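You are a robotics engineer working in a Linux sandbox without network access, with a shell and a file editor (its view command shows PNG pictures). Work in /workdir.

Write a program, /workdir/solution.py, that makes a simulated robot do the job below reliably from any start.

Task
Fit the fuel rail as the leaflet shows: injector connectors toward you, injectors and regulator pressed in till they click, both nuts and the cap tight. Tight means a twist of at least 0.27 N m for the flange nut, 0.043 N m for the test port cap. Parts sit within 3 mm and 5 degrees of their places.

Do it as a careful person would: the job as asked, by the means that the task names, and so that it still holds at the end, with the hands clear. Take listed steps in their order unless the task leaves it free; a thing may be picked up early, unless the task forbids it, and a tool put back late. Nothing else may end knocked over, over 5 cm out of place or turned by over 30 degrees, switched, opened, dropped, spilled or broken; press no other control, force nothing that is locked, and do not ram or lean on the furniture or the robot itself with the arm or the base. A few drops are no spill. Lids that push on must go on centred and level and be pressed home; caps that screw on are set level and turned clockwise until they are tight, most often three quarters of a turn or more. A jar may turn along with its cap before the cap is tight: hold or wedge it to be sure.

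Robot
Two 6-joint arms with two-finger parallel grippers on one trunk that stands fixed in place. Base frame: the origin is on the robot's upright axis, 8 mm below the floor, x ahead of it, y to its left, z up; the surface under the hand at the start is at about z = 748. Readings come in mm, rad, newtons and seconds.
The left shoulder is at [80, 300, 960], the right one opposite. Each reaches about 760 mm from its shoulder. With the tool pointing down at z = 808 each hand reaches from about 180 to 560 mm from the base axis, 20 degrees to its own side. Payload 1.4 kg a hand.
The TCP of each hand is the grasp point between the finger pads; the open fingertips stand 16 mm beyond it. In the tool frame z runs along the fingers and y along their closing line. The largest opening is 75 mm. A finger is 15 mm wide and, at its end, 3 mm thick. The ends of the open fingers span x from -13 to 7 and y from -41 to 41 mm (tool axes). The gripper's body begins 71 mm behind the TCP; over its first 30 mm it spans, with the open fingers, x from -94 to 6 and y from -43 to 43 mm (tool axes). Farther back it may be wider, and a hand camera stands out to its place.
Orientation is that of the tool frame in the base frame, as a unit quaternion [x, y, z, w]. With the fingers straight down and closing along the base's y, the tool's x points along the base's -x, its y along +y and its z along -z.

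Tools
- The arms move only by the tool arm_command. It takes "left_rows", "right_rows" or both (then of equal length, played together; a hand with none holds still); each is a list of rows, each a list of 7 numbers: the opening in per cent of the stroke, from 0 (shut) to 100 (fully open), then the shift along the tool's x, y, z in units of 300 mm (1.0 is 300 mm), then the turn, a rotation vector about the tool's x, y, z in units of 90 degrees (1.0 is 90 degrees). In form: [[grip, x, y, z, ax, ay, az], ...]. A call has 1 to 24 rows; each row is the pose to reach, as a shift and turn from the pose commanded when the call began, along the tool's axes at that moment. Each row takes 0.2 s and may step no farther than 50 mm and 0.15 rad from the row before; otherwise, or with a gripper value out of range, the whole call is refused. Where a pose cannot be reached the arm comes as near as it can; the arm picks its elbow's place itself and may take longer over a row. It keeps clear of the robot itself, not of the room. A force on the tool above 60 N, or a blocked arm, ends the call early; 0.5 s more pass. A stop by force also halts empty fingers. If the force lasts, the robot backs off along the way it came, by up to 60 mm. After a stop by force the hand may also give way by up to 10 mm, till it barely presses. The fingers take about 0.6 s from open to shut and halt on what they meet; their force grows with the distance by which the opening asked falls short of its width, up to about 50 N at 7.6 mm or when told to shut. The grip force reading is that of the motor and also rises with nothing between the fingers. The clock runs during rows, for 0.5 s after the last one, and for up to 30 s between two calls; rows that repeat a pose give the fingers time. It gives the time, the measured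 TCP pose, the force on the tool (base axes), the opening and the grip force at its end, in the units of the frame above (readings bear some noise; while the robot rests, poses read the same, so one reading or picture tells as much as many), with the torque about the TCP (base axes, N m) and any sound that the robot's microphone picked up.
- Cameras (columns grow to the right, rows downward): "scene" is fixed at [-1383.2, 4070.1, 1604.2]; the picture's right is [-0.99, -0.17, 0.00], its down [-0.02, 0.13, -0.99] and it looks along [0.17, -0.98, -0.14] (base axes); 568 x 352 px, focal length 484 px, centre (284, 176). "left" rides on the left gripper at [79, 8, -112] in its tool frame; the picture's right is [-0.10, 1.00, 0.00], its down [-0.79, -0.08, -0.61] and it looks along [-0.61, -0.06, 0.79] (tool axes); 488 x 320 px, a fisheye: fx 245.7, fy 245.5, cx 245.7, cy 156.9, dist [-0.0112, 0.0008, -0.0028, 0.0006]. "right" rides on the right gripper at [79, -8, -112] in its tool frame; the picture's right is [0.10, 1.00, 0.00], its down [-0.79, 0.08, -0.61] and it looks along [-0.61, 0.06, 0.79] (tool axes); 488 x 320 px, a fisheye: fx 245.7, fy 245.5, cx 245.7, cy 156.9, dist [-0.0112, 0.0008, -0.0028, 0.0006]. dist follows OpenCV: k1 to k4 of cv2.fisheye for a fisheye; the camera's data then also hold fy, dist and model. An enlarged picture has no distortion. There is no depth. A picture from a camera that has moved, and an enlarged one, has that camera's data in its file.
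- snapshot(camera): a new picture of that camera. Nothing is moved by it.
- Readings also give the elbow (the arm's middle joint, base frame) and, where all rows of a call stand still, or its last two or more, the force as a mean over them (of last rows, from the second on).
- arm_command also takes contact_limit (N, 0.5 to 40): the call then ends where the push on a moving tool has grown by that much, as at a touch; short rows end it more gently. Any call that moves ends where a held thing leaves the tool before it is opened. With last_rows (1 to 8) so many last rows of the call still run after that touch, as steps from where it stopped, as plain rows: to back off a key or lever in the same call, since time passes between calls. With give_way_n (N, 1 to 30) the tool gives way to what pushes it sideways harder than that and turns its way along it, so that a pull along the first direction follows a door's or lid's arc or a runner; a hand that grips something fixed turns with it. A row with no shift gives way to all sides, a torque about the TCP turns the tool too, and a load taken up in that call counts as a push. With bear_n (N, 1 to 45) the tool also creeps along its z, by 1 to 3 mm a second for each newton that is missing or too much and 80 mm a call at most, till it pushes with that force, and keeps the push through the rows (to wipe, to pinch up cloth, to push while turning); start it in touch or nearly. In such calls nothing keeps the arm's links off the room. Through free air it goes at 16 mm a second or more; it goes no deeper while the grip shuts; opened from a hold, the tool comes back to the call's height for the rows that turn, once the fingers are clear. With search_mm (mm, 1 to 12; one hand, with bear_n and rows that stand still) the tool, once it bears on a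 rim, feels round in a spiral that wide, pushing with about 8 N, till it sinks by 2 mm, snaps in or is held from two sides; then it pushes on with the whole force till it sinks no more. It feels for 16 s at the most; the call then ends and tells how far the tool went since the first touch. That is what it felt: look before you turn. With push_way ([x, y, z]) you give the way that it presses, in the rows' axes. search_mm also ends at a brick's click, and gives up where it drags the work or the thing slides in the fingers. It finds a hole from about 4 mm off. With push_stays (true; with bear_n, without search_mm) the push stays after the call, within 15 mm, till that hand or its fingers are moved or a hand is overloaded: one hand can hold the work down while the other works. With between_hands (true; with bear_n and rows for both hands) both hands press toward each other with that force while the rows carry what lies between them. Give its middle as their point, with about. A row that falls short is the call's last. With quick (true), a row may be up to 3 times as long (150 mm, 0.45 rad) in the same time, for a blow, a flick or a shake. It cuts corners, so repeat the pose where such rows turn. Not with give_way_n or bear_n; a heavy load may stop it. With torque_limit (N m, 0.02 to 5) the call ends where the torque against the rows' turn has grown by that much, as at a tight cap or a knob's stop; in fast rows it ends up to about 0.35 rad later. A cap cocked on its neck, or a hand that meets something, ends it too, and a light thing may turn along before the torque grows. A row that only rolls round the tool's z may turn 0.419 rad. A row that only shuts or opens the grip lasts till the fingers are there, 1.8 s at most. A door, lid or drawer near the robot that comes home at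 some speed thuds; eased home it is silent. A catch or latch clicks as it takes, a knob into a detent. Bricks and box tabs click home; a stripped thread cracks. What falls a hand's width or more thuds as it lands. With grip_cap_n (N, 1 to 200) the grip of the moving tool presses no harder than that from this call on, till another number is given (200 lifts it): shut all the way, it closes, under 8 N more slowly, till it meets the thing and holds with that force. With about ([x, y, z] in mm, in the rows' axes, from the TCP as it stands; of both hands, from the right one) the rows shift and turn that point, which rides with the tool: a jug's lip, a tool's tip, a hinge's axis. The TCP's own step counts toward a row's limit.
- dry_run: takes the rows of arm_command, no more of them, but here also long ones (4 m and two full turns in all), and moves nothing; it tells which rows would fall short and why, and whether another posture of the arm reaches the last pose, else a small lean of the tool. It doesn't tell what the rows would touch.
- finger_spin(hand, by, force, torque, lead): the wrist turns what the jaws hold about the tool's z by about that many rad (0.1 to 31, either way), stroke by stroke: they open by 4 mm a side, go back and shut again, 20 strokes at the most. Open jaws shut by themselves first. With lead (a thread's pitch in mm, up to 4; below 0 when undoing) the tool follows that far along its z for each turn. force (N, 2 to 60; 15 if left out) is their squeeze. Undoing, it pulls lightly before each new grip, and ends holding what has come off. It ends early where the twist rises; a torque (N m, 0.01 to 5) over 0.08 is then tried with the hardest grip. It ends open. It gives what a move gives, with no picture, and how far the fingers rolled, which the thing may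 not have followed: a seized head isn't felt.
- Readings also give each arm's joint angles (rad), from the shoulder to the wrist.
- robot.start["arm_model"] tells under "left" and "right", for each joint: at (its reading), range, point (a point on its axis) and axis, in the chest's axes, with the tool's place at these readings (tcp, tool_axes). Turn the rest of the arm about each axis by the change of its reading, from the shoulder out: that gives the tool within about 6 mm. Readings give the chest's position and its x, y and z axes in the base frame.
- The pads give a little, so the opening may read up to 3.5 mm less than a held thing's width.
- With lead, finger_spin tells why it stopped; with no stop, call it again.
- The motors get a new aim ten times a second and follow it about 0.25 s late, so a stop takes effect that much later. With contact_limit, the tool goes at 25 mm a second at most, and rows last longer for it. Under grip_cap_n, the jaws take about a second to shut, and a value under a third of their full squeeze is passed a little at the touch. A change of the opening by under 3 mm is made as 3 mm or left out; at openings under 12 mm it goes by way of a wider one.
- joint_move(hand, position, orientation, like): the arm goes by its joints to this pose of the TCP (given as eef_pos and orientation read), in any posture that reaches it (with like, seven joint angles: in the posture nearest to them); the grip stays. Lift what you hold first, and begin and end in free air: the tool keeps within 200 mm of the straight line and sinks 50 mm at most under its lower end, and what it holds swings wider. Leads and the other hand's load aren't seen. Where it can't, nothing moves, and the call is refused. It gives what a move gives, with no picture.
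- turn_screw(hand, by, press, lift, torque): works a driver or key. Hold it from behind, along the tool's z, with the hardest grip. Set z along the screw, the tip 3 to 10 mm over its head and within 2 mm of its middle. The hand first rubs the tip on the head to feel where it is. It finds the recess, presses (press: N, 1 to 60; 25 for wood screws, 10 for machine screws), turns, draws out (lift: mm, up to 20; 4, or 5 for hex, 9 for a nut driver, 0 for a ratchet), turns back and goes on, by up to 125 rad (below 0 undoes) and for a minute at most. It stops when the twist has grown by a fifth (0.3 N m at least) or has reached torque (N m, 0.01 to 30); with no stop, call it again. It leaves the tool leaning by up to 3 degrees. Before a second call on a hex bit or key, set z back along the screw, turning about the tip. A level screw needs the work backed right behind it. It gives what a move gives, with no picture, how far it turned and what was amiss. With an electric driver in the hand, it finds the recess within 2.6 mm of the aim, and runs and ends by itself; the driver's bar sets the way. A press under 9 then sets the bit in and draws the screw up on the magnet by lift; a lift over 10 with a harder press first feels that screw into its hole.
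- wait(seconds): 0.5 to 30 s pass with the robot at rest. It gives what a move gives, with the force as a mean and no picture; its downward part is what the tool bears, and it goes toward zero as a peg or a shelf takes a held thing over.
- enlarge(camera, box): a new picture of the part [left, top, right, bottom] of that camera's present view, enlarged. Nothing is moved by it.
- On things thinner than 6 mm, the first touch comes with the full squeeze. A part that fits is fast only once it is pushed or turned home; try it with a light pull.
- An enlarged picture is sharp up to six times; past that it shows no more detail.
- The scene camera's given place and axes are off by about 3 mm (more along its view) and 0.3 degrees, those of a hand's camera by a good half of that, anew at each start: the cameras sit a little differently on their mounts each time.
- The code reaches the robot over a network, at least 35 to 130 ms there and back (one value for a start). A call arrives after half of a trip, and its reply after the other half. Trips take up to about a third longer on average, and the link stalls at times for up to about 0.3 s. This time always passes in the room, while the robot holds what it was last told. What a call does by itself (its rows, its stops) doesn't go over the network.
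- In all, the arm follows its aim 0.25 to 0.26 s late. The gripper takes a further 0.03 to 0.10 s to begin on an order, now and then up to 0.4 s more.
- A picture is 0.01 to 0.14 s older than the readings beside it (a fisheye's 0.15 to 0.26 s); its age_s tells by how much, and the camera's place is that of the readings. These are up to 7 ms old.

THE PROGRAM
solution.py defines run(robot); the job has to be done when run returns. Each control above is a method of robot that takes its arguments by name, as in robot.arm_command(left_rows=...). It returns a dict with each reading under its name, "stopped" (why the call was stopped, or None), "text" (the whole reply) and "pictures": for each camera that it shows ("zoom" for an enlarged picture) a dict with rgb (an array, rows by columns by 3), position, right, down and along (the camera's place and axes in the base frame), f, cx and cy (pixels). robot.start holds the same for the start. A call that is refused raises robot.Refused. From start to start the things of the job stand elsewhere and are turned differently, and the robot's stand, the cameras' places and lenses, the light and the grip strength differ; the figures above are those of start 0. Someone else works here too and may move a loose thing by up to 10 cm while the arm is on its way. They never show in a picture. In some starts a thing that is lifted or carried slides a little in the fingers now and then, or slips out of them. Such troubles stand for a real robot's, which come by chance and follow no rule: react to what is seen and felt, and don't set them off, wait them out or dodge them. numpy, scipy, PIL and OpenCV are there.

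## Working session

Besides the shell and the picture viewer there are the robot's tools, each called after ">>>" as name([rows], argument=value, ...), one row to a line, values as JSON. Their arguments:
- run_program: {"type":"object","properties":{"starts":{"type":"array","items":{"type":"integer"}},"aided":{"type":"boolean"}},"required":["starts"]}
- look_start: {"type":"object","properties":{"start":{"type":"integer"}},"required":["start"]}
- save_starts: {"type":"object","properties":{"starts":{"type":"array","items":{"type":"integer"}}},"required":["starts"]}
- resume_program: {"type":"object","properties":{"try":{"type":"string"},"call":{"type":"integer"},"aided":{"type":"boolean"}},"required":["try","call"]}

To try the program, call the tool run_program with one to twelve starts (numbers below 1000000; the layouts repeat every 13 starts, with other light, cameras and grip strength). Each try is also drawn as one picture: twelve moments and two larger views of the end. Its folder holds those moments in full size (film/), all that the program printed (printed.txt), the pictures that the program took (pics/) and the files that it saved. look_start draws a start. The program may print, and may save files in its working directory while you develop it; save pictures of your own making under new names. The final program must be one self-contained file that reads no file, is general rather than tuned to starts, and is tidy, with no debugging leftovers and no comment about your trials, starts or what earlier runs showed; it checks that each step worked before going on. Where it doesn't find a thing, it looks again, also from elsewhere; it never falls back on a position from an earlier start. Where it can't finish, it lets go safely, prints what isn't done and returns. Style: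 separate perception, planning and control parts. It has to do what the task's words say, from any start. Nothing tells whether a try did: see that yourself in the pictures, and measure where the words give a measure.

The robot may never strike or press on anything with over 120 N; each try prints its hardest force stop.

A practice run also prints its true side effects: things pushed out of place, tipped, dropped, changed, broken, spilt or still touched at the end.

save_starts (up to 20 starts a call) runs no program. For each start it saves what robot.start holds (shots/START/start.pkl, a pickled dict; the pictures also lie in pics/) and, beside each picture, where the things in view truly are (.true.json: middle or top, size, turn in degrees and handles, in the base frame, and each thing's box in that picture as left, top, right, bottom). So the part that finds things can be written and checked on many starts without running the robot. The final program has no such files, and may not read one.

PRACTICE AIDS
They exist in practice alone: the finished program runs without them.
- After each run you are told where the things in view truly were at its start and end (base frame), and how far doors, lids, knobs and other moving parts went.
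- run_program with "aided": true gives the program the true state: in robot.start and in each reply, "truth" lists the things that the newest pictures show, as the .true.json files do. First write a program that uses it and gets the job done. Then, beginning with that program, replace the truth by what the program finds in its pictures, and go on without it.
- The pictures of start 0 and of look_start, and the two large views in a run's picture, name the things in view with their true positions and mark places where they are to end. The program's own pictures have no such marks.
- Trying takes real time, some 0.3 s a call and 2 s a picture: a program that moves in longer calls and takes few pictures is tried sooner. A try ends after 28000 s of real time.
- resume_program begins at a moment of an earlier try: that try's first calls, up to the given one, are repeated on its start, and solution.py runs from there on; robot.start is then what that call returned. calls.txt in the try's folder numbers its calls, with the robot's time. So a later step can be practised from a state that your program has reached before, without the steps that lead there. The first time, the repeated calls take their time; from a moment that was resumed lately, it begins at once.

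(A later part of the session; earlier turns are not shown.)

```bash
cd /workdir && cat src/k_handling.py
```

```text
SQUEEZE = {'seal': 200, 'injector': 200, 'spacer': 35, 'rail': 200, 'nut': 35, 'cap': 12, 'regulator': 200,
           'driver': 200}
CLICKING = ('injector', 'regulator')
SEAL_PINCH, MOST_SAG = 1.9, 66.0
FLEX = 0.2    # mm per N by which a blocked hand is read to go on
LEADS, THREAD_LENGTHS = {'nut': 1.25, 'cap': 0.8}, {'nut': 8.8, 'cap': 2.4}
TIGHT = {'nut': 0.27, 'cap': 0.043}
SURELY_TIGHT = {'nut': 1.5 * TIGHT['nut'], 'cap': 2 * TIGHT['cap']}
CRANK_SQUEEZES = {'nut': (8, 200), 'cap': (14, 20)}    # to run down and to tighten


class Load:
    """A part in a hand: its pose in the tool frame, its width there, and whether it cannot swivel."""

    def __init__(self, part, frame, width, firm):
        self.part, self.frame, self.width, self.firm = part, frame, width, firm
        self.setbacks, self.snapped = 0, False

    @property
    def middle(self):
        return self.part.at(self.frame).middle


class Observer(Station):
    """Measures things in close pictures."""

    @staticmethod
    def outline(thing):
        """Points that frame a thing for an enlarged picture."""
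        balls = thing.balls()
        return (balls[:, None, :3] + balls[:, None, 3:] * np.vstack([np.eye(3), -np.eye(3)])).reshape(-1, 3)

    def see(self, thing, pictures, focus, doubt):
        """The pose of a thing, held or not, in close pictures; None if it doesn't show there."""
        guess, others = thing, self.world.solids(thing)
        for arm in self.arms.values():
            if arm.load and arm.load.part is thing:
                guess, others = arm.held, others + [arm.hand]
            elif arm.load:
                others = self.world.solids(thing, arm.load.part) + [arm.hand, arm.held]
        fit = measure(guess, pictures, focus, doubt, others)
        if fit.match < 0.66:
            wider = measure(guess, pictures, focus, 9 * doubt, others, restarts=20)
            dbg('   wider %.2f %.2f' % (fit.match, wider.match))  #dev
            margin = 0.015 if thing.kind == 'driver' else 0.1
            if wider.match > max(fit.match + margin, 0.7 * (thing.kind in SMALL and guess is thing)):
                fit = wider
        if thing.kind == 'injector' and 0.45 < fit.match < 0.74:
            fit = respun(fit, pictures, others)
        dbg('   see', 'held' if guess is not thing else '', thing.kind, 'm %.2f n %d' % (fit.match, fit.count), carry(fit.thing.frame @ inverse(guess.frame), focus) - focus, difference(fit.thing.frame, guess.frame)[3:] / DEG)  #dev
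        for picture in pictures: note('measure', picture=picture, thing=guess, fit=fit.thing, others=others, focus=focus, doubt=doubt, match=fit.match, held=guess is not thing)  #dev
        may_be_overturned = thing.kind == 'rail' and guess is thing and fit.thing.middle[2] < self.world.table + 90
        least = 0.35 if thing.kind == 'seal' and guess is not thing else 0.61 if may_be_overturned else 0.52
        return fit.thing.frame if likeness(fit, pictures, others) > least and fit.count > 20 else None

    def register(self, arm, thing, pictures, focus, doubt, most=np.inf):
        """Corrects where the arm and its pictures are believed to be, from a known thing in them.

        Returns the pose of the thing as it is seen to be turned about the focus.
        """
        frame = self.see(thing, pictures, focus, doubt)
        shift = None if frame is None else focus - carry(frame @ inverse(thing.frame), focus)
        if shift is None or length(shift) > most:
            raise Setback(f'the {thing.kind} is not where it was')
        arm.model.local = arm.model.local + shift
        for picture in pictures:
            picture.repose(thing.frame @ inverse(frame) @ picture.camera)
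        return shifted(frame, shift)

    def anchor(self, arm, part, spot):
        """With the arm registered to a loose part: corrects the places of both by the big things near a spot."""
        def shift_both(shift):
            part.frame, arm.model.local = shifted(part.frame, shift), arm.model.local + shift

        if length(arm.model.local) > 7:
            shift_both(-arm.model.local)
        near = [thing for thing in self.world.solids(part) if thing.size.max() > 200 and thing.distance(spot[None])[0] < 45
                and thing.place[2] + thing.size[2] > part.middle[2] - 1]
        for thing in near:
            frame = self.see(thing, [arm.look(spot[None], 100)], spot, spread(3, 0.3))
            shift = ORIGIN if frame is None else carry(frame @ inverse(thing.frame), spot) - spot
            if thing is near[0]:
                shift_both(-shift)
            else:
                thing.frame = shifted(thing.frame, shift * [1, 1, 0])
        shift_both(self.world.rested(part).place - part.place)

    def check_load(self, arm, pictures, shift, turn_deg, spin_deg):
        """Finds how the part sits in the hand."""
        part = arm.load.part
        doubt = spread((shift, 0.25, shift), (turn_deg / 3, turn_deg, turn_deg / 3), axes_of(arm.tool))
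        doubt += spread(0, (0, 0, spin_deg * (part.kind in ('injector', 'nut'))), axes_of(arm.held.frame))
        if part.kind == 'seal' and len(pictures) == 1:
            doubt = spread((shift, shift, 0.1), 0.5, axes_of(pictures[0].camera))
        frame = self.see(part, pictures, carry(arm.tool, PAD_MIDDLE), doubt)
        if frame is None and arm.width > 5 and part.kind not in LONG:
            fit, merit = pose_part(part.kind, arm.held.middle, pictures, part.scale, self.world.solids(part))
            dbg('   in hand anew %.2f' % merit)  #dev
            frame = fit.thing.frame if merit > 0.6 else None
        if frame is None and part.kind != 'seal':
            raise Setback(f'the {part.kind} is not in the hand as it was taken')
        if frame is None or part.at(frame).distance(carry(arm.tool, [FRONT_CORNER, BACK_CORNER, PAD_DEEP])).min() > 3.5:
            raise LostGrip(f'the {part.kind} is no longer between the fingers')
        arm.load.frame = inverse(arm.tool) @ frame

    def range_load(self, arm, pictures):
        """Corrects the arm along its own line of sight by where its load shows in pictures from aside."""
        held = arm.held
        doubt = spread((0.4, 0.4, 3), 0.4, swing(Z, unit(held.middle - place_of(arm.camera))))
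        fit = measure(held, pictures, held.middle, doubt, self.world.solids(arm.load.part) + [arm.hand], restarts=6)
        dbg('   ranged m %.2f n %d' % (fit.match, fit.count), fit.thing.middle - held.middle)  #dev
        if fit.match > 0.5 and fit.count > 20:
            arm.model.local = arm.model.local + fit.thing.middle - held.middle

    def review(self, arm, part, host, doubt):
        """Measures, against its host, how a part sits that the arm has just let go of."""
        pictures = [arm.look(np.vstack([self.outline(part), part.place + ring_points(18, [-18, 0], 6)]), 5)]
        wide = [arm.look(part.place[None], 85)] if part.kind == 'nut' else []
        self.register(arm, host, pictures + wide, part.place, spread(0.8, 0.25))
        frame = self.see(part, pictures, part.place, doubt)
        if frame is None:
            raise Setback(f'the {part.kind} is not where it was put')
        part.frame = frame

    def view_part(self, part, earlier=()):
        top = self.outline(part)[:, 2].max() + 2
        return self.view(part.middle * [1, 1, 0] + ring_points(0.2 * part.size.max(), [top], 6), (220, 280, 340), earlier)

    def register_host(self, arm, berth):
        self.register(arm, berth.host, [arm.look(berth.mouth[None], 85)], berth.mouth, spread(2.5, 0.3))

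    def follow_host(self, berth):
        """Measures a light host anew, as it may have been pushed aside, and takes its berth along."""
        host = berth.host
        arm = self.view(host.place + ring_points(host.size.max() / 3, [host.size[2] + 2], 6), (280, 340))
        frame = self.see(host, [arm.look(self.outline(host), 30)], berth.mouth, spread((8, 8, 2), (0.2, 0.2, 6)))
        if frame is not None:
            berth.frame = shifted(berth.frame, carry(frame @ inverse(host.frame), berth.mouth) - berth.mouth)
            host.frame = frame

    def find_anew(self, part, *spots):
        """Looks for a part at the spots, then round about; it is struck off if it isn't found."""
        self.world.things.remove(part)
        found = next(filter(None, (self.inspect(part.kind, spot) for spot in spots)), None) or self.seek(part.kind, part.middle)
        if found:
            part.frame = found.frame
            self.world.things.append(part)

    def relocate(self, part):
        """Makes sure that a part is where it is believed to be, or else finds out where it has got to."""
        try:
            arm = self.view_part(part)
            part.frame = self.register(arm, part, [arm.look(self.outline(part), 20)], part.middle, spread(4, 4))
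            self.anchor(arm, part, part.middle)
        except Setback:
            self.find_anew(part, *[part.middle] * (part.kind not in LONG))

    def mouths(self, arm, berth):
        """The points at which the load will meet its host."""
        if arm.load.part.kind == 'rail':
            return self.world.manifold.point([(STUD_X, y, STUD_TOP) for y in STUD_Y])
        return berth.mouth[None]

    def post_viewers(self, arm, berth):
        """The arms whose cameras see the load over its berth; the free one is brought to look from aside."""
        mouths, viewers = self.mouths(arm, berth), []
        for viewer in (arm, self.other(arm)):
            try:
                if viewer is not arm:
                    points = np.vstack([mouth + ring_points(15, (1, 9), 5) for mouth in mouths])
                    self.view(points, (230, 300, 380, 470), [arm.camera], 0.4 * len(mouths), [viewer])
                self.register(viewer, berth.host, [viewer.look(mouths, 85)], berth.mouth, spread(2.5, 0.3))
                viewers.append(viewer)
            except Setback as setback:
                dbg('  no view', viewer.side, setback)  #dev
                continue
        return viewers

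    def sight(self, arm, berth, viewers, spin_deg=2):
        """Finds where the load is against the mouth of its berth."""
        mouths, seen, registered = self.mouths(arm, berth), [], []
        scenes = [np.vstack([self.outline(arm.held), berth.mouth + ring_points(20, [-20, 0], 6)])]
        scenes += [mouth + ring_points(30, [-45, 5], 6) for mouth in mouths if len(mouths) > 1]
        for viewer in viewers:
            pictures = [viewer.look(scene, 4) for scene in scenes[:1 if viewer is arm else None]]
            with suppress(Setback):
                self.register(viewer, berth.host, pictures, berth.mouth, spread(0.6, 0.2), 3.5)
                registered.append(viewer)
            seen += pictures * (viewer is arm or viewer in registered)
        if not registered:
            raise Setback(f'the place of the {arm.load.part.kind} is not to be seen')
        squeezed = arm.load.part.kind == 'seal' and len(seen) == 2
        self.check_load(arm, seen[:1] if squeezed else seen, 1.5, 3, spin_deg)
        if squeezed:
            self.range_load(arm, seen[1:])
        dbg('  sight', arm.held.place - berth.mouth, truly(arm.robot, arm.load.part.kind, arm.held.middle))  #dev


class Handler(Observer):
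    """Takes parts up and sets them down, guided by the hands' cameras."""

    def __init__(self, robot):
        super().__init__(robot)
        self.clicked, self.slips, self.setbacks = set(), Counter(), Counter()
        self.stance = None

    def go_to(self, arm, tool, opening=FULL_OPENING):
        self.stance = tool
        q, margin = arm.model.solve(shifted(tool, arm.model.local))
        if margin < 0.02:
            raise Setback(f'the {arm.side} arm cannot reach there')
        self.go(arm, q, opening)

    @staticmethod
    def home_in(arm, goal, point=ORIGIN, tolerance=1.2):
        for _ in range(3):
            arm.glide(goal, point=point)
            if length(arm.shortfall(point)) < tolerance:
                break

    def plan(self, part, goals, arm=None):
        """The first hop of the best way for a part, which the arm may be holding, to one of the berths."""
        held = arm and (arm.side, inverse(arm.load.frame), arm.load.width, arm.load.firm)
        _, hops = plan_hops(self.world, self.calibration.models, part, goals, held)
        dbg(' plan', part.kind, '%.2f' % _, desc(part, hops))  #dev
        if not hops:
            raise NoGrip(f'there is no way to bring the {part.kind} to its place')
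        return hops[0]

    def room(self, arm, part, hop):
        """The gap that the hand will have beside the part."""
        tool = part.frame @ hop.take_grip
        stops = np.stack([tool, opened(tool, (hop.take_opening - hop.width) / 2), shifted(tool, LIFT * Z)])
        q, margins = arm.model.solve(stops)
        balls = arm_balls(arm.model, q[:2], hand_balls([hop.width, hop.take_opening]))
        dbg('  room %.1f' % self.world.clearance(balls, self.world.without(part), 9).min(), margins.min(), arm.model.local)  #dev
        return self.world.clearance(balls, self.world.without(part), 4).min() if margins.min() > 0.02 else -np.inf

    def grasp(self, part, hop):
        """Shuts a hand on the part and returns its arm; None if the part turns out to lie so that there's no room."""
        arm, grip, width, opening = self.arms[hop.side], hop.take_grip, hop.width, hop.take_opening

        def goal(back):
            return opened(part.frame @ grip, (opening - width) / 2) @ pose(-back * Z)

        upright = axis_of(part.frame)[2] > 0.99 and part.kind not in ('injector', 'driver')
        turn = (0.3, 0.3, 6 if part.kind == 'nut' else 1) if upright else (2, 2, 3)
        self.go_to(arm, part.frame @ grip @ pose(-BACK_OFF * Z), opening)
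        for back, slack in ((16, 4), (0, 1)):
            pinch = carry(part.frame @ grip, PAD_MIDDLE)
            part.frame = self.register(arm, part, [arm.look(self.outline(part), 2 + 2 * slack)], pinch, spread(slack, turn))
            if back:
                self.anchor(arm, part, pinch)
                if (room := self.room(arm, part, hop)) < -0.8:
                    return None
                if part.kind == 'seal':
                    grip, hop.held_grip = (shifted(tool, min(3.8 - room, 1.2) * Z) for tool in (grip, hop.held_grip))
            self.home_in(arm, goal(back), tolerance=1.3 + back)
        if length(arm.shortfall()) > 4.5:
            raise Bump(f'the fingers meet something beside the {part.kind}')
        dbg('  at grip', arm.shortfall(), arm.force)  #dev
        arm.relax()
        rows = arm.line(arm.tool @ inverse(goal(0)) @ part.frame @ grip, 3)
        shut = width - SEAL_PINCH - 0.5 * min(self.slips[part], 4) if part.kind == 'seal' else 0
        openings = np.r_[np.linspace(opening, width + 2, len(rows) + 1)[1:-1], [shut] * 3]
        with suppress(LostGrip):
            arm.play(settling(settling(rows)), openings, free=False, grip_cap_n=SQUEEZE[part.kind])
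        if arm.width > width:
            arm.grip(shut)
        if part.kind == 'nut':
< truncated lines 271-397 >
...   trim = ORIGIN
            for _ in range(4 * (arm.load.part.kind == 'seal')):
                depth = move(-3.5, 3, trim)
                miss = (arm.held.place - berth.mouth - aside) * [1, 1, 0]
                if length(miss) < 1.15 or arm.width < arm.asked - 2:
                    return depth
                trim = (trim - miss) / 2
                move(5, 4, trim)
            return move(-3.5, 3, trim)

        def astray():
            tips = carry(inverse(arm.tool), self.mouths(arm, berth))
            miss = carry(arm.tool, tips) - carry(self.aim(arm, berth.frame), tips)
            return length(miss[:, :2]).max() > 1.5 or axis_of(arm.held.frame)[2] < np.cos(1.5 * DEG)

        inside, aside = 0 if arm.load.part.kind in THREADED else min(7.0, berth.depth + 1), ORIGIN
        viewers = self.post_viewers(arm, berth)
        move(6, 8)
        for aside in np.vstack([ORIGIN, ORIGIN, ring_points(1.2, [0], 3), ring_points(2.4, [0], 5)]):
            self.sight(arm, berth, viewers)
            if length(difference(self.aim(arm, berth.frame), arm.tool)[3:]) > 12 * DEG:
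                raise Setback(f'the {arm.load.part.kind} has turned in the fingers')
            if astray():
                move(4, 5)
            if dip() > min(1.5, inside - 3):
                if inside < 5 or move(-inside, 3) > inside - 3.5 + FLEX * max(arm.force[2] - 3, 0):
                    return
            arm.glide(shifted(arm.tool, 5 * Z), pace=4)
        raise Setback(f'the {arm.load.part.kind} does not go in')

    def lower(self, arm, berth, height):
        """Goes down until the load is at that height over its pose in the berth; where it sticks, it is wiggled.

        The soft wrist turns friction from below into a push aside, which jams; so a force straight down leads the way.
        """
        tip, goal = place_of(arm.load.frame), shifted(arm.tool, (place_of(berth.frame) - arm.held.place + height)[2] * Z)
        for force in (2 * bool(berth.host), 4, 6, 8):
            arm.relax()
            if force > 4:
                self.wiggle(arm)
                arm.relax()
            rows = settling(arm.line(goal, 4))
            to_go = np.abs(arm.model.tool(rows)[:, 2, 3] - goal[2, 3])
            leads = np.minimum(force, to_go / arm.kinematics.sag(arm.q))
            arm.play(rows, None, np.outer(leads, arm.preload(arm.q, np.r_[-Z, ORIGIN], tip)), free=False)
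            dbg('  lowered', arm.held.place - place_of(berth.frame), arm.force)  #dev
            if arm.shortfall(tip)[2] > height - 5 or not berth.host:
                return
        raise Setback(f'the {arm.load.part.kind} sticks on its way in')

    @staticmethod
    def bear_down(arm, point, forces, rock=False):
        """Pushes down by a point of the tool, harder and harder and at last rocking, unless its load snaps in."""
        forces = np.unique(np.minimum(forces, MOST_SAG / arm.kinematics.sag(arm.q)))
        for push in [[-force * Z] for force in forces] + [ring_points(aside, [-forces[-1]], 12) for aside in (3, 7)] * rock:
            if not (arm.load and arm.load.snapped):
                arm.push(push, point)
                dbg('  press %.0f' % -push[0][2], difference(arm.tool @ pose(point), arm.intended_tool @ pose(point)) * U6, arm.force, arm.width)  #dev
                arm.follow(0.5 * rock)
        arm.push([ORIGIN], point)

    @staticmethod
    def wiggle(arm):
        """Pushes the load lightly down and toward all sides, so that it finds the middle of its hole."""
        arm.push([*ring_points(2.5, [-1.5, -3], 8), -6 * Z, -6 * Z, ORIGIN], place_of(arm.load.frame))

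    def tamp(self, part, spot, opening, forces, bias=ORIGIN):
        """Presses on a spot of a part with the fingertips, biased square to their closing line; returns the arm."""
        options = [(*press_stance(self.world, arm.model, arm.q, spot, opening, self.world.without(part)), arm)
                   for arm in self.arms.values()]
        cost, tool, tip, arm = min(options, key=lambda option: option[0])
        if not np.isfinite(cost):
            raise Setback(f'no hand can press on the {part.kind}')
        dbg(' tamp', arm.side, cost, tip, arm.kinematics.sag(arm.model.solve(tool)[0]))  #dev
        tool = shifted(tool, bias - dot(bias, axis_of(tool, 1)) * axis_of(tool, 1))
        self.go_to(arm, shifted(tool, 8 * Z) @ pose(-18 * Z), opening)
        self.register(arm, self.world.manifold, [arm.look(spot[None], 85)], spot, spread(2.5, 0.3))
        self.home_in(arm, shifted(tool, 7 * Z), tip, 2)
        with suppress(Setback):
            pictures = [arm.look(spot[None], margin) for margin in (30, 85)]
            self.register(arm, self.world.manifold, pictures, spot, spread(1, 0.25), 4)
        arm.glide(tool, pace=3, free=False)
        self.bear_down(arm, tip, forces)
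        arm.glide(shifted(tool, 6 * Z) @ pose(-25 * Z))
        return arm

    def let_go(self, arm, opening):
        arm.load.part.frame = arm.held.frame
        if arm.load.snapped and arm.load.part.kind in CLICKING:
            self.clicked.add(arm.load.part)
        gap, arm.load = (opening - arm.load.width) / 2, None
        arm.relax()
        rows = np.vstack([arm.intended] * 2)
        with suppress(Setback):
            rows = np.vstack([arm.intended, arm.line(opened(arm.tool, gap), 2)])
        arm.play(settling(rows), np.r_[np.linspace(arm.width + 4, opening, len(rows)), opening], free=False)
        self.retreat(arm)

    def put_aside(self, arm):
        """Lays the load on a free spot, however it sits in the hand."""
        opening = arm.load.width + 12
        tool = unloading_stance(self.world, arm.model, arm.load.part, arm.load.frame, opening)
        if tool is None:
            raise Setback(f'there is no place to lay the {arm.load.part.kind} down')
        self.go_to(arm, shifted(tool, HOVER * Z))
        arm.glide(tool, pace=3, free=False)
        self.let_go(arm, opening)

    def draw(self, part, berth):
        """Draws a part out of its berth, and sets the berth to where the cameras then take the part to have stood."""
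        if arm := self.grasp(part, self.plan(part, [berth])):
            start = arm.tool
            arm.glide(shifted(start, (berth.depth - 6) * Z), pace=5, free=False)
            in_mouth, rise = arm.q, place_of(arm.tool - start)[2]
            arm.glide(shifted(start, (berth.depth + 8) * Z), pace=5)
            arm.model.local = ORIGIN
            self.sight(arm, berth, self.post_viewers(arm, berth))
            berth.frame = shifted(arm.model.tool(in_mouth) @ arm.load.frame, -rise * Z)
        return arm

    def shove(self, driver, berth, part, start):
        """Takes the driver from its berth, unless it is in hand, and pushes a part farther from its start."""
        if not (arm := self.holder() or self.draw(driver, berth)):
            return
        self.check_load(arm, [arm.look(self.outline(arm.held))], 1.5, 5, 0)
        push = plan_shove(self.world, self.calibration.models, arm.side, driver, arm.load.frame, part, part.middle - start)
        if not push:
            raise Setback(f'the {part.kind} cannot be pushed')
        dbg(' shove', self.world.manifold.local(part.middle), push.shift, '%.1f' % push.merit, push.outcome, truly(arm.robot, 'driver', arm.held.middle))  #dev
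        self.go_to(arm, self.aim(arm, push.stops[0]))
        with suppress(Setback):
            self.register(arm, self.world.manifold, [arm.look(push.floor[None], 130)], push.floor, spread(2.5, 0.3), 9)
        nose = place_of(arm.load.frame)
        arm.glide(self.aim(arm, push.stops[1]), pace=6, point=nose)
        down = arm.shortfall(nose)[2] > -8
        for stop in push.stops[[3, 4] if down else [0]]:
            dbg('  nose', self.world.manifold.local(arm.held.place), arm.shortfall(nose), arm.force)  #dev
            arm.glide(self.aim(arm, stop), pace=6, point=nose)
        part.frame = shifted(part.frame, 0.8 * down * push.outcome)
        self.find_anew(part)
        if part in self.world.things:
            self.relocate(part)

    @staticmethod
    def retreat(arm):
        """Draws an open hand back along its fingers, as far as the arm can.

        Fingertips that don't open are wedged in a hole, and come out only once they are shut a little.
        """
        opening = arm.asked
        if arm.width < opening - 8:
            arm.grip(opening)
        if arm.width < opening - 8:
            dbg('  WEDGED')  #dev
            with suppress(Setback):
                arm.grip(max(arm.width - 3, 0))
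                arm.glide(shifted(arm.tool, 5 * Z), pace=3, free=False)
            arm.grip(opening)
        for back in (BACK_OFF, 25, 12):
            with suppress(Setback):
                return arm.glide(arm.tool @ pose(-back * Z))


class Fastener(Handler):
    """Screws parts on with the fingers, stroke by stroke, with the hand swinging round the thread."""

    def swing(self, arm, crank, part, start, end, pace=45.0):
        """Turns the part clockwise; returns the twist (N m) that the arm feels about the thread at the end."""
        rows = arm.rows(crank.tools(part.place, np.linspace(start, end, 17), LEADS[part.kind] * part.scale), pace)
        with suppress(LostGrip):
            arm.play(settling(rows), free=False)
        return arm.torque[2] + np.cross(place_of(arm.tool) - part.place, arm.force)[2] / 1000

    @staticmethod
    def holds_fast(arm):
        """Pulls lightly on what the hand holds; False if that comes up."""
        arm.glide(shifted(arm.tool, 8 * Z), pace=3, free=False)
        dbg('  pulled', arm.shortfall(np.array(PAD_TIP)), arm.force)  #dev
        return arm.shortfall(np.array(PAD_TIP))[2] - FLEX * arm.force[2] > 2.3

    def start_thread(self, part, seat):
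        """Sets a part level on its thread and turns it till it has caught."""
        arm, hop = self.deliver(part, seat)
        part.frame = frame = shifted(seat.frame, THREAD_LENGTHS[part.kind] * part.scale * Z)
        crank = Crank(self.world, arm.model, part, seat, shifted(self.aim(arm, frame), -part.place))
        span = max(crank.span, 30 * DEG)
        for depth in (1, 3, 5):
            pressed = part.at(shifted(frame, -depth * Z))
            arm.glide(crank.tools(pressed.place), pace=3, free=False)
            self.swing(arm, crank, pressed, 0, span, 30)
            if self.holds_fast(arm):
                self.let_go(arm, hop.put_opening)
                part.frame = frame
                return
            arm.play(arm.rows(crank.tools(pressed.place + 8 * Z, np.linspace(span, 0, 17)), 30))
        raise Setback(f'the {part.kind} does not catch its thread')

    def tighten(self, arm, crank, part, idle):
        """One stroke in short steps, up to a twist well over what is asked for; returns the twists that were felt."""
        angle, twists = 0.0, [0.0, 0.0]
        while angle < crank.span and min(twists[-2:]) < SURELY_TIGHT[part.kind] and arm.width > 5:
            step = min(np.interp(twists[-1], (0.1, 0.4), (20, 4)) * DEG, crank.span - angle)
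            twists.append(self.swing(arm, crank, part, angle, angle + step, 25) - idle)
            angle += step
        dbg('  twists', np.array(twists[2:]), 'idle %.2f' % idle, arm.width)  #dev
        return np.array(twists)

    def swing_back(self, arm, crank, part, seat):
        """Opens and returns for the next stroke; the part's height is measured or, where it is hidden, reckoned."""
        arm.relax()
        turned = -difference(arm.tool, crank.tools(part.place))[5]
        rows = arm.rows(crank.tools(part.place, np.linspace(turned, 0, 17)), 48)
        arm.play(np.vstack([arm.intended, arm.intended, rows, rows[-1]]), crank.opening)
        sunk = min(turned / (2 * np.pi) * LEADS[part.kind] * part.scale, (part.place - place_of(seat.frame))[2])
        part.frame = shifted(part.frame, -sunk * Z)
        with suppress(Setback):
            self.review(arm, part, seat.host, spread((0.05, 0.05, 0.8), (0.1, 0.1, 30)))

    def run_down(self, arm, crank, part, seat):
        """Makes strokes until the part is felt to be tight, or the pads have long slipped on a cap that is down.

        The cap's small twist hardly shows beside the joints' friction, so it gets three turns at the least.
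        """
        lead, is_nut = LEADS[part.kind] * part.scale, part.kind == 'nut'
        per_turn = int(np.ceil(2 * np.pi / crank.span - 0.01))
        heights, idles, tight_steps, stalls = [], [0.1], [], 0
        for stroke in range(12 * per_turn):
            heights.append((part.place - place_of(seat.frame))[2])
            stalls = (stalls + 1) * (stroke >= per_turn and heights[-1 - per_turn] - heights[-1] < 0.3 * lead)
            may_end = is_nut or stroke * crank.span > 5.9 * np.pi
            if stalls > per_turn and may_end and heights[-1] > 1.5:
                break
            if stalls > per_turn and may_end and not is_nut:
                return
            firm = stalls > 0 or is_nut and heights[-1] < 1.3
            self.home_in(arm, crank.tools(part.place), np.array(PAD_TIP))
            arm.shut(CRANK_SQUEEZES[part.kind][int(firm)], crank.width + 3)
            if arm.width < crank.width - 3.5:
                raise LostGrip(f'the {part.kind} is not on its thread')
            if firm:
                twists = self.tighten(arm, crank, part, np.percentile(idles, 40))
                tight_steps.append(is_nut * (twists > 1.2 * TIGHT[part.kind]).sum())
                slips_when_tight = sum(tight_steps) > 2 and np.count_nonzero(tight_steps) > 1
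                if may_end and (twists[-2:].min() >= SURELY_TIGHT[part.kind] or slips_when_tight):
                    return
            else:
                idles.append(self.swing(arm, crank, part, 0, crank.span))
            dbg('  stroke h %.2f T %.2f' % (heights[-1], idles[-1]), arm.width, arm.shortfall(), truly(arm.robot, part.kind, part.at(seat.frame).middle))  #dev
            self.swing_back(arm, crank, part, seat)
        raise Setback(f'the {part.kind} does not run down its thread')

    def screw_on(self, part, seat):
        if self.holder() or not seat.holds(part):
            self.start_thread(part, seat)
        crank, arm = max(((Crank(self.world, arm.model, part, seat), arm) for arm in self.arms.values()),
                         key=lambda option: option[0].merit)
        dbg(' crank', arm.side, crank.span / DEG, angle_between(axis_of(crank.grip), -Z) / DEG)  #dev
        if not crank.span:
            raise Setback(f'no hand can turn the {part.kind}')
        self.go_to(arm, crank.tools(part.place) @ pose(-BACK_OFF / 2 * Z), crank.opening)
        self.register_host(arm, seat)
        part.frame = pose(np.r_[seat.mouth[:2], part.place[2]])
        with suppress(Setback):
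            self.review(arm, part, seat.host, spread((0.3, 0.3, 1.5), (0.1, 0.1, 30)))
        self.run_down(arm, crank, part, seat)
        arm.relax()
        arm.play([arm.intended] * 3, crank.opening)
        self.retreat(arm)
        return arm
```

```bash
cd /workdir && cat src/i_control.py
```

```text
# =============================================================================
# Control
# =============================================================================

WEIGHTS = {'seal': 0, 'injector': 0.7, 'spacer': 0, 'rail': 3.5, 'nut': 0, 'cap': 0, 'regulator': 0.9, 'driver': 0.9}


class Setback(Exception):
    """A step didn't work; the job looks again and tries once more."""


class LostGrip(Setback):
    """What the fingers held has left them."""


class Bump(Setback):
    """An arm or a hand has met something."""


class NoGrip(Setback):
    """No hand can take a part as it lies."""


def eased(total):
    """Progress from 0 to 1 after each row, for a way of total full-speed rows."""
    count = 1
    while True:
        rows = np.arange(count)
        speeds = np.minimum(np.minimum(0.45 * (rows + 1), 0.1 * 2.0 ** np.minimum(rows[::-1], 5)), 1)
        if speeds.sum() >= total:
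            return np.cumsum(speeds) / speeds.sum()
        count += 1


def settling(rows):
    """The rows with the last one repeated, for the arm to come to rest."""
    return np.vstack([rows, rows[-1]])


class Arm:
    """Moves one arm to true poses in spite of its soft joints and their friction.

    Each joint trails its command by a dead band, on the side given by its last motion;
    the command leads by as much.  The upright joint also has play that its reading doesn't show.
    Rows count from the robot's last command, which isn't told: a Kalman filter keeps track of it,
    and of how far the joints droop in the present posture.
    """

    DEAD_BAND = np.array([0.06, 0.29, 0.14, 0.48, 0.45, 0.48]) * DEG
    PLAY = np.array([0.16, 0, 0, 0, 0, 0]) * DEG
    REVERSALS = np.array([[0.1], [0.35]]) * DEG    # travel after which a joint is led, and surely trails
    DROOP = np.array([0.03, 0.07, 0.07, 0.15, 0.3, 0.2]) * DEG
    READING_NOISE = np.r_[[0.0005] * 6, [0.15] * 3, [0.0008] * 3]

    def __init__(self, robot, side):
        self.robot, self.side, self.kinematics = robot, side, Kinematics(side)
        self.lens, self.column = robot.start['pictures'][side], None
        self._read(robot.start)
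        camera = pose(self.lens['position'], rotation(rotation_vector(
            np.column_stack([self.lens[axis] for axis in ('right', 'down', 'along')]))))
        self.model = ArmModel(self.kinematics, self.q, inverse(self.kinematics.forward(self.q)) @ camera)
        self.asked, self.load, self.leaning = FULL_OPENING, None, False
        self._lose_command()

    def _lose_command(self):
        self.command, self.doubt = self.kinematics.forward(self.reading), block_diag(spread(4, 1), np.diag(self.DROOP ** 2))
        self.pushing, self.droop = np.zeros(6), np.zeros(6)
        self.relax()

    def relax(self):
        """Lets the next rows begin from where the arm is, with no push."""
        self.intended, self.called, self.ways = self.q, self.q, np.zeros((2, 6))

    def follow(self, share):
        """Lets the next push count from that share of the way by which the hand has given."""
        self.intended = self.intended + share * (self.q - self.intended)

    def _read(self, reply):
        side, sign = self.side, self.kinematics.sign
        angles = reply[side + '_joint angles']
        q = np.array([-sign * angles[0], angles[1], angles[3] - np.pi / 2, angles[4],
                      sign * (angles[5] - np.pi / 2), -sign * angles[6]])
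        read = pose(reply[side + '_eef_pos'], Rotation.from_quat(reply[side + '_orientation']).as_matrix())
        system = np.vstack([np.eye(6), self.kinematics.jacobian(q)]) / self.READING_NOISE[:, None]
        misses = np.r_[np.zeros(6), difference(read, self.kinematics.forward(q))] / self.READING_NOISE
        self.reading = q + np.linalg.lstsq(system, misses, rcond=None)[0]
        self.q = np.clip(self.reading if self.column is None else self.column,
                         self.reading - self.PLAY, self.reading + self.PLAY)
        self.column = self.q[0]
        self.width = reply[side + '_width']
        self.force = np.array(reply.get(side + '_mean force', reply[side + '_force']))
        self.torque = np.array(reply[side + '_wrist_torque'])

    @property
    def tool(self):
        return self.model.tool(self.q)

    @property
    def intended_tool(self):
        return self.model.tool(self.intended)

    @property
    def camera(self):
        return self.model.camera(self.q)

    @property
    def hand(self):
        return Thing('hand', hand_shape(round(self.width)), self.tool)

    @property
    def held(self):
        """The part in the hand, where it is now."""
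        return self.load.part.at(self.tool @ self.load.frame)

    def shortfall(self, point=ORIGIN):
        """From where a point of the tool is to where it was meant to be."""
        return carry(self.intended_tool, point) - carry(self.tool, point)

    def preload(self, q, wrench, point):
        """By how much the joints must be led for a point of the tool to push (N) and twist (N mm) so."""
        jacobian = lever(axes_of(self.model.tool(q)) @ point) @ self.kinematics.jacobian(q + self.model.offsets)
        return wrench @ jacobian / self.kinematics.STIFFNESS

    def _lead(self, q, preload):
        """The pose to command so that the joints go on to q."""
        ways = np.clip(self.ways + (q - self.intended) / self.REVERSALS, -1, 1)
        if ways[0, 0] * self.ways[0, 0] < 0:
            self.column = self.intended[0] + self.q[0] - self.called[0]
        self.ways, self.intended, self.pushing = ways, q, preload
        return self.kinematics.forward(q + ways[0] * (self.DEAD_BAND + self.PLAY) + preload + self.droop)

    def _send(self, commands, openings, options):
        jump = difference(commands[0], self.command)
        if (strides := max(length(jump[:3]) / 49, length(jump[3:]) / 0.148)) > 1:
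            shares = np.linspace(0, 1, min(int(3 * strides), 24) + 1)[1:]
            self._send(nudged(self.command, np.outer(shares, jump)), np.full(len(shares), self.asked), {})
        steps = inverse(self.command) @ commands
        rows = np.column_stack([100 * openings / FULL_OPENING, place_of(steps) / 300,
                                rotation_vector(axes_of(steps)) / (np.pi / 2)])
        try:
            reply = self.robot.arm_command(**{self.side + '_rows': rows.round(7).tolist()}, **options)
        except self.robot.Refused as refusal:
            self.relax()
            raise Setback(f'the {self.side} arm refused: {refusal}') from refusal
        self._read(reply)
        carried = block_diag(lever(place_of(commands[-1]) - place_of(self.command)), np.eye(6))
        self.command, self.asked = commands[-1], openings[-1]
        self.doubt = carried @ self.doubt @ carried.T + block_diag(spread(0.1, 0.03), np.diag(self.DROOP ** 2) / 16)
        if self.load and 'snap' in reply['text']:
            self.load.snapped = True
        leant_before, self.leaning = self.leaning, 'leant on' in reply['text']
        if reply['stopped'] or 'out of reach' in reply['text']:
            self._lose_command()
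            why = reply['stopped'] or 'out of reach'
            raise (LostGrip if 'left the tool' in why else Bump)(f'the {self.side} arm was stopped: {why}')
        if self.leaning and not leant_before:
            self.relax()
            raise Bump(f'the {self.side} arm has brushed against something')

    def _track_command(self):
        """Corrects the believed command by where the free arm has come to rest."""
        to_joints = np.linalg.inv(self.kinematics.jacobian(self.reading))
        noise = (to_joints @ spread(0.46, 0.134) @ to_joints.T
                 + np.diag((0.06 * DEG) ** 2 + (self.DEAD_BAND * (1 - np.abs(self.ways[1]))) ** 2))
        effect = np.hstack([to_joints, -np.eye(6)])
        gain = self.doubt @ effect.T @ np.linalg.inv(effect @ self.doubt @ effect.T + noise)
        step = gain @ (self.reading - self.intended - self.ways[0] * self.PLAY)
        self.command, self.droop = nudged(self.command, step[:6]), self.droop + step[6:]
        self.doubt = self.doubt - gain @ effect @ self.doubt

    def guess_droop(self, q):
        """Begins anew with the droop, from the weight of the load in that posture."""
        weight = self.load and WEIGHTS[self.load.part.kind] * self.load.part.scale ** 3
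        self.droop = self.preload(q, np.r_[weight * Z, ORIGIN], self.load.middle) if weight else np.zeros(6)
        self.doubt = block_diag(self.doubt[:6, :6], np.diag(self.DROOP ** 2) + np.outer(self.droop, self.droop) / 6)

    def play(self, path, openings=None, preloads=0.0, free=True, **options):
        """Runs through rows of joint readings, with the fingers' openings and the joints' preloads.

        free tells that the hand ends without touching anything.
        """
        openings = np.broadcast_to(self.asked if openings is None else openings, len(path))
        preloads = np.broadcast_to(preloads, np.shape(path))
        ramp = np.linspace(self.pushing, preloads[0], int(travel_length(self.pushing, preloads[0]) / 4) + 2)[1:-1]
        path, preloads = np.vstack([self.intended] * len(ramp) + [path]), np.vstack([ramp, preloads])
        openings = np.r_[[self.asked] * len(ramp), openings]
        for rows in np.array_split(np.arange(len(path)), -(-len(path) // 24)):
            self.called = self.intended
            self._send(np.array([self._lead(path[row], preloads[row]) for row in rows]), openings[rows], options)
        if not preloads.any() and length(difference(self.intended_tool, self.tool)[3:]) > 6 * DEG:
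            self.relax()
            raise Bump(f'something holds the {self.side} hand back')
        if free:
            self._track_command()

    def _paced(self, path, pace):
        """Rows along a finely sampled path, of at most pace mm or its equal in turning."""
        steps = difference(*(self.kinematics.forward(part) for part in (path[1:], path[:-1])))
        cost = np.maximum(length(steps[:, :3]), 340 * length(steps[:, 3:])) / pace
        progress = np.r_[0, np.cumsum(cost + 1e-9)]
        marks = eased(progress[-1]) * progress[-1]
        return np.column_stack([np.interp(marks, progress, joint) for joint in path.T])

    def travel(self, route, opening=None, pace=33.0):
        """Goes by the joints through free air; the fingers take the opening halfway."""
        self.relax()
        self.guess_droop(route[-1])
        legs = [self._paced(np.linspace(a, b, 30), pace) for a, b in zip([self.intended, *route], route)]
        rows = np.vstack(legs + [route[-1]])
        arriving = travel_length(rows, route[-1]) < 1.5 * travel_length(rows, self.intended) + 1e-6
        self.play(rows, np.where(arriving, self.asked if opening is None else opening, self.asked))

    def rows(self, tools, pace):
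        path, margin = self.model.solve(tools)
        if margin[1:].min() < min(0.012, margin[0]):
            raise Setback(f'the {self.side} arm cannot reach there')
        return self._paced(path, pace)

    def line(self, goal, pace=8.0, point=ORIGIN):
        """Rows that take a point of the tool on a straight line to where it is at the goal pose."""
        start = self.intended_tool @ pose(point)
        steps = np.linspace(0, 1, 16)[:, None] * difference(goal @ pose(point), start)
        return self.rows(nudged(start, steps) @ pose(-point), pace)

    def glide(self, goal, opening=None, pace=8.0, point=ORIGIN, free=True):
        self.relax()
        rows = self.line(goal, pace, point)
        self.play(settling(rows), opening, free=free)

    def push(self, forces, point):
        """Pushes by a point of the tool with one force after the other, from where the tool is meant to be."""
        wrenches = np.pad([*forces, forces[-1]], ((0, 0), (0, 3)))
        self.play([self.intended] * len(wrenches), None, self.preload(self.intended, wrenches, point), free=False)

    def grip(self, opening, **options):
        self._send(np.array([self.command] * 3), np.full(3, float(opening)), options)

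    def shut(self, squeeze, width):
        """Shuts the fingers with a squeeze in N; gently shut, they need a second call to come within the width."""
        with suppress(LostGrip):
            self.grip(0, grip_cap_n=squeeze)
        if self.width > width:
            self.grip(0)

    def blank_picture(self, data):
        return Picture(data, self.camera, self.hand)

    def look(self, points=None, margin=6.0):
        """A picture of all that the camera sees, or one enlarged on the points with a margin in mm."""
        if points is None:
            return self.blank_picture(self.robot.snapshot(camera=self.side)['pictures'][self.side])
        view = self.blank_picture(self.lens)
        pixels = np.clip(view.project(points), 0, view.size)
        low, high = pixels.min(axis=0), pixels.max(axis=0)
        half = (high - low) / 2 + margin * view.focal / length(points - view.eye).min()
        half = np.minimum(np.maximum(half.max(), 38), view.size / 2)
        middle = np.clip((low + high) / 2, half, view.size - half)
        box = [int(round(value)) for value in (*(middle - half), *(middle + half))]
        return self.blank_picture(self.robot.enlarge(camera=self.side, box=box)['pictures']['zoom'])
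```

```bash
cd /workdir && sed -n 1265,1300p runs/074_start171/calls.txt; echo; sed -n 155,215p runs/074_start163/calls.txt | cut -c1-100; ls runs/074_start171
```

```text
1265 3200.0 s arm_command
1266 3202.2 s arm_command
1267 3203.4 s arm_command
1268 3205.9 s arm_command
1269 3206.0 s enlarge
1270 3211.4 s arm_command
1271 3215.4 s arm_command
1272 3215.5 s enlarge
1273 3215.8 s enlarge
1274 3221.5 s arm_command
1275 3221.6 s enlarge
1276 3223.8 s arm_command
1277 3225.2 s arm_command
1278 3226.4 s arm_command
1279 3228.4 s arm_command
1280 3230.8 s arm_command
1281 3230.8 s enlarge
1282 3237.0 s arm_command
1283 3241.2 s arm_command
1284 3245.4 s arm_command
1285 3246.6 s arm_command
1286 3249.2 s arm_command
1287 3251.7 s arm_command
1288 3251.7 s enlarge
1289 3255.3 s arm_command
1290 3255.3 s enlarge
1291 3261.3 s arm_command
1292 3261.4 s enlarge
1293 3267.5 s arm_command
1294 3267.6 s snapshot
1295 3271.8 s arm_command
1296 3271.9 s snapshot
1297 3283.4 s arm_command
1298 3283.4 s enlarge
1299 3289.8 s arm_command
1300 3289.8 s enlarge

155 426.8 s arm_command
156 428.6 s arm_command
157 430.3 s arm_command
158 432.9 s arm_command
159 443.4 s arm_command
160 448.1 s arm_command
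161 448.3 s enlarge
162 449.0 s enlarge
163 451.1 s arm_command
164 451.1 s enlarge
165 453.4 s arm_command
166 456.0 s arm_command
167 459.6 s arm_command
168 459.7 s enlarge
169 460.9 s enlarge
170 469.5 s arm_command
171 469.6 s enlarge
172 469.8 s enlarge
173 477.4 s arm_command
174 477.4 s enlarge
175 479.6 s arm_command
176 479.7 s enlarge
177 481.8 s arm_command
178 483.0 s arm_command
179 484.4 s arm_command
180 485.6 s arm_command
181 487.9 s arm_command
182 490.1 s arm_command
183 490.3 s enlarge
184 495.0 s arm_command
185 499.3 s arm_command
186 499.4 s enlarge
187 499.6 s enlarge
188 499.8 s enlarge
189 501.8 s enlarge
190 522.0 s arm_command
191 526.4 s arm_command
192 531.9 s arm_command
193 532.0 s enlarge
194 534.9 s arm_command
195 538.9 s arm_command
196 541.7 s arm_command
197 546.3 s arm_command
198 546.4 s snapshot
199 550.4 s arm_command
200 554.1 s arm_command
201 554.2 s snapshot
202 566.0 s arm_command
203 569.8 s arm_command
204 569.8 s enlarge
205 576.8 s arm_command
206 582.0 s arm_command
207 582.0 s enlarge
208 587.1 s arm_command
209 587.1 s enlarge
210 593.1 s arm_command
211 597.7 s arm_command
212 597.8 s enlarge
213 602.3 s arm_command
214 602.4 s enlarge
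215 609.3 s arm_command
calls.txt
film
film.png
pics
printed.txt
solution.py
```

```bash
cd /workdir && sed -n 268,400p src/k_handling.py; sed -n 262,318p src/h_grasping.py
```

```text
        if arm.width > width:
            arm.grip(shut)
        if part.kind == 'nut':
            self.get_off_flange(arm, width)
        if part.kind == 'seal':
            self.trim_pinch(arm, width, shut)
        dbg('  gripped', arm.width, round(width, 1), arm.shortfall(), arm.force)  #dev
        askew = length(difference(grip, hop.held_grip)[3:])
        if not -5 < arm.width - width < 3 + 2 * (part.kind == 'nut') + 20 * askew:
            raise Setback(f'the {part.kind} is not between the fingers')
        miss = inverse(arm.tool) @ part.frame @ grip
        arm.load = Load(part, pose(-miss[1, 3] * Y) @ miss @ inverse(hop.held_grip), width, hop.firm)
        return arm

    @staticmethod
    def get_off_flange(arm, width):
        """Grips a nut anew, higher up, while the fingers hold only its flange, from which they would slip."""
        for _ in range(3):
            if arm.width > width + 0.8:
                dbg('  on flange', arm.width)  #dev
                arm.grip(width + 11)
                arm.glide(shifted(arm.tool, 1.3 * Z), pace=2)
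                arm.shut(SQUEEZE['nut'], width)

    @staticmethod
    def trim_pinch(arm, width, shut):
        """Pinches a seal anew while the fingers squash it or barely hold it; higher up if they hold its boss."""
        for _ in range(4):
            if abs(arm.width - shut) > 0.7:
                dbg('  pinch off %.1f' % (arm.width - shut))  #dev
                on_boss = arm.width > width + 3
                with suppress(LostGrip):
                    arm.grip(max(arm.width, width) + 7)
                    if on_boss:
                        arm.glide(shifted(arm.tool, 1.3 * Z), pace=2)
                    arm.grip(shut)

    def twist(self, arm, berth):
        """Turns the load where it stands to its pose in the berth; False if the hand has no room for that."""
        viewers = []
        for _ in range(4):
            viewers = viewers or self.post_viewers(arm, berth)
            self.sight(arm, berth, viewers, 6)
            goal = self.aim(arm, pose(arm.held.place, axes_of(berth.frame)))
            turn = length(difference(goal, arm.tool)[3:])
            if turn < 1.2 * DEG:
                break
            if turn > 7 * DEG:
                self.park(self.other(arm))
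                viewers = []
            arm.relax()
            try:
                rows = arm.line(goal, 25, place_of(arm.load.frame))
            except Setback:
                return False
            if Router(self.world, arm.model, self.bystanders(arm), hand_balls(arm.width)).gaps(rows).min() < 1:
                return False
            arm.play(settling(rows), free=False)
            dbg('  twisted', len(rows), difference(arm.held.frame, berth.frame) * U6)  #dev
        return True

    def inspect_load(self, arm):
        self.check_load(arm, [arm.look(self.outline(arm.held))], 1.5, 3, 5)

    def lift(self, arm, hop, goals):
        """Lifts the load; returns the hop, or another one if the part has shifted in the fingers."""
        arm.glide(shifted(arm.tool, LIFT * Z), pace=5)
        self.inspect_load(arm)
        strayed = difference(inverse(arm.load.frame), hop.held_grip)
        if hop.put_grip is None or length(strayed[:3]) > 4 or length(strayed[3:]) > 8 * DEG:
            return self.plan(arm.load.part, goals, arm)
        return hop

    def deliver(self, part, *goals):
        """Moves a part, by as many hops as it takes, until it is held in the mouth of one of the berths."""
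        for _ in range(10):
            arm = self.holder()
            hop = self.plan(part, goals, arm)
            if arm:
                self.set_down(arm, hop)
            elif not (arm := self.grasp(part, hop)):
                continue
            elif part in self.clicked or not (part.kind in CLICKING and hop.berth.holds(part) and self.twist(arm, hop.berth)):
                hop = self.lift(arm, hop, goals)
                self.clicked.discard(part)
                self.set_down(arm, hop)
            self.park(self.other(arm))
            if hop.berth in goals:
                return arm, hop
            self.leave(arm, hop)
        raise Setback(f'the {part.kind} cannot be taken as its place needs it')

    def leave(self, arm, hop):
        """Lowers the load into the hop's berth and lets go of it."""
        part, berth = arm.load.part, hop.berth
        self.lower(arm, berth, -1.5)
        self.let_go(arm, hop.put_opening)
        if berth.host:
            part.frame = pose(place_of(berth.frame), axes_of(part.frame))
            self.review(arm, part, berth.host, spread((0.5, 0.5, 3), (2, 2, 8)))
        else:
            part.frame = self.world.rested(part).frame

    @staticmethod
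    def aim(arm, goal, like=None):
        """The tool pose that has the load at the goal; a round part is turned about as in the like pose."""
        if arm.load.part.kind in ROUND:
            held = axes_of((arm.intended_tool if like is None else like) @ arm.load.frame)
            goal = pose(place_of(goal), swing(held[:, 2], axis_of(goal)) @ held)
        return goal @ inverse(arm.load.frame)

    def set_down(self, arm, hop):
        berth = hop.berth
        self.go_to(arm, shifted(self.aim(arm, berth.frame, berth.frame @ hop.put_grip), (berth.depth + HOVER) * Z))
        if berth.host:
            self.enter(arm, berth)
        else:
            arm.glide(self.aim(arm, shifted(berth.frame, 5 * Z)))

    def enter(self, arm, berth):
        """Brings the load, from above, some way into the mouth of a berth."""
        def move(height, pace, trim=ORIGIN):
            arm.glide(self.aim(arm, shifted(berth.frame, (berth.depth + height) * Z + aside + trim)), None, pace,
                      place_of(arm.load.frame), height > 0)
            dbg('  at', height, arm.held.place - berth.mouth, difference(arm.tool, self.aim(arm, berth.frame))[3:] / DEG, arm.force)  #dev
            return (berth.mouth - arm.held.place)[2]

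        def dip():
            """A seal tips over on the rim, so it is lifted again until it comes down near the middle."""
            trim = ORIGIN
            for _ in range(4 * (arm.load.part.kind == 'seal')):
                depth = move(-3.5, 3, trim)
                miss = (arm.held.place - berth.mouth - aside) * [1, 1, 0]
                 for hole in INJECTOR_HOLES]
        holes += [(world.manifold, place, 0.4 if length(place - place_of(seat.frame)) > 5 else -0.4)
                  for place in world.manifold.point(SEATS['injector'])]
        return lying([lying_injector(side) for side in (-1, 1)], 0.1) + [
            Berth(pose(place) @ yaw, fee, host, seat.depth) for host, place, fee in holes if empty(place) for yaw in yaws]
    if part.kind == 'regulator':
        return lying([pose((-27.5, 0, 19.8), rot(1, np.pi / 2))], 1.0) + [
            Berth(pose(block.point(REGULATOR_HOLE - SPIGOT * Z)), 0.3, block, seat.depth)
            for block in world.of_kind('parts block')]
    if part.kind == 'rail':
        turns = pose(axes=rot(2, np.array([0, 160, 170, 180, 190, 200]) * DEG))
        frames = (shifted(world.home(part), level_grid((-105, -60), (75, 60), 15, 0))[:, None] @ turns).reshape(-1, 4, 4)
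        cups, bulk = (placed(frames, scale * points) for points in (np.outer(BOSS_Y, Y), part.shape.balls[:, :3]))
        room = np.min([thing.distance(bulk.reshape(-1, 3)) for thing in world.without(part)], axis=0).reshape(len(frames), -1)
        merits = (np.minimum(room.min(axis=1), 45) - 17) * world.over_table(cups).all(axis=1)
        return [Berth(frame, 0.5) for frame in frames[summits(cups.reshape(len(frames), -1), merits, 70, 30)]]
    return [Berth(pose(spot) @ yaw, 0.1) for spot in flat_spots(world, part, 15) for yaw in yaws[:1 + (part.kind == 'nut')]]


class Hop:
    """One arm takes a part up in one grip and sets it down at a berth."""

    def __init__(self, side, width, firm, take, put, berth, held_grip=None):
        self.side, self.width, self.firm, self.berth = side, width, firm, berth
        (self.take_grip, self.take_opening), (self.put_grip, self.put_opening) = take, put
        self.held_grip = self.take_grip if held_grip is None else held_grip


class Relay:
    """Finds the cheapest chain of hops that brings a part to one of some berths, the goals.

    Costs are first guessed from reach alone, and worked out only for the places of the best chain.
    """

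    def __init__(self, world, models, part, goals, held=None, face=0):
        """held: the side, the tool's pose in the part's frame, the width and firmness, if the part is in a hand."""
        self.world, self.models, self.part, self.goals = world, models, part, goals
        self.grips = Grips.of(part.kind, round(part.scale, 3), face)
        if held:
            self.grips = self.grips.with_held(*held[1:])
        self.berths, self.rated = [], {}
        self.costs = {side: np.zeros((0, len(self.grips.costs))) for side in models}
        self._add([Berth(part.frame, depth=10), *goals])
        for side in models if held else ():
            self.costs[side][0], self.rated[side, 0] = np.inf, np.zeros((2, len(self.grips.costs)), int)
            self.costs[side][0, -1] = 0 if side == held[0] else np.inf

    def _guess(self, side, frame):
        tools = frame @ self.grips.tools
        costs = np.full(tools.shape[:2], np.inf)
        fair = (axis_of(tools)[..., 2] < 0.1) & (length(place_of(tools) - self.models[side].kinematics.base) < 790)
        fair[fair] = (placed(tools[fair], BODY_BALLS) @ [0, 0, 1, -1]).min(axis=-1) > self.world.table + 5
        tilt = angle_between(axis_of(tools[fair]), -Z)
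        costs[fair] = (reach_cost(self.models[side].solve(tools[fair])[1]) + 0.3 * tilt ** 2
                       + 0.6 * np.abs(axis_of(tools[fair], 1)[:, 2]))
        return costs
```

```bash
cd /workdir && for f in runs/0[56]*/printed.txt runs/07*/printed.txt; do grep -H -E "^.*(shove|SETBACK.*(regulator|left the tool))" $f | cut -c1-190; done | tail -90; grep -h "plan regulator" runs/06*/printed.txt | cut -c1-170 | tail -40
```

```text
(no output)
```

```bash
cd /workdir && ls runs | sed 's/_.*//' | uniq -c | tail -32 | tr '\n' ' '; ls runs/068* | head -30; ls runs/074_start171/pics | sed -n '1,3p'; ls runs/074_start171/pics | wc -l; cat runs/074_start171/printed.txt; cat dev/fp.py
```

```text
      4 041       4 042       1 043       1 044       1 045       1 046       1 047      12 048       1 049       1 050       1 051      12 052       4 053       4 054      12 055      12 056       1 057      12 058      12 059       8 060       9 061       9 062       1 063       9 064       8 065       9 066       1 067       1 068       1 069      10 070       6 073      10 074 calls.txt
dbg.txt
film
film.png
log.pkl
pics
printed.txt
solution.py
state_661.pkl
000_left.json
000_left.png
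000_right.json
1128
Not fitted: 1 regulator
"""fp.py RUN_START cols scale from to [kind] : pictures of a final-build run"""
import sys,glob,os,cv2,numpy as np,json
def pics(run):
    d='/workdir/runs/'+run; F=sorted(glob.glob(d+'/pics/*.png'),key=lambda f:int(os.path.basename(f).split('_')[0]))
    C=[(int(l.split()[0]),l.split()[3]) for l in open(d+'/calls.txt') if l.split()[3:4] in(['snapshot'],['enlarge'])]
    return [(c,k,f) for (c,k),f in zip(C,F[-len(C):])]
def sheet(items,cols,size):
    ims=[]
    for lab,f in items:
        im=cv2.imread(f)[::-1,::-1]; s=size/max(im.shape[:2]); im=cv2.resize(im,None,fx=s,fy=s,interpolation=cv2.INTER_AREA)
        o=np.zeros((size+1,size+1,3),np.uint8); o[:im.shape[0],:im.shape[1]]=im; cv2.putText(o,str(lab),(3,14),0,.5,(0,255,255),1); ims.append(o)
    ims+=[0*ims[0]]*(-len(ims)%cols)
    cv2.imwrite('/workdir/pics/a.png',np.vstack([np.hstack(ims[i:i+cols]) for i in range(0,len(ims),cols)]))
if __name__=='__main__':
    a=sys.argv; sheet([(c,f) for c,k,f in pics(a[1]) if int(a[4])<=c<=int(a[5]) and (len(a)<7 or k[0]==a[6])],int(a[2]),int(a[3]))
```

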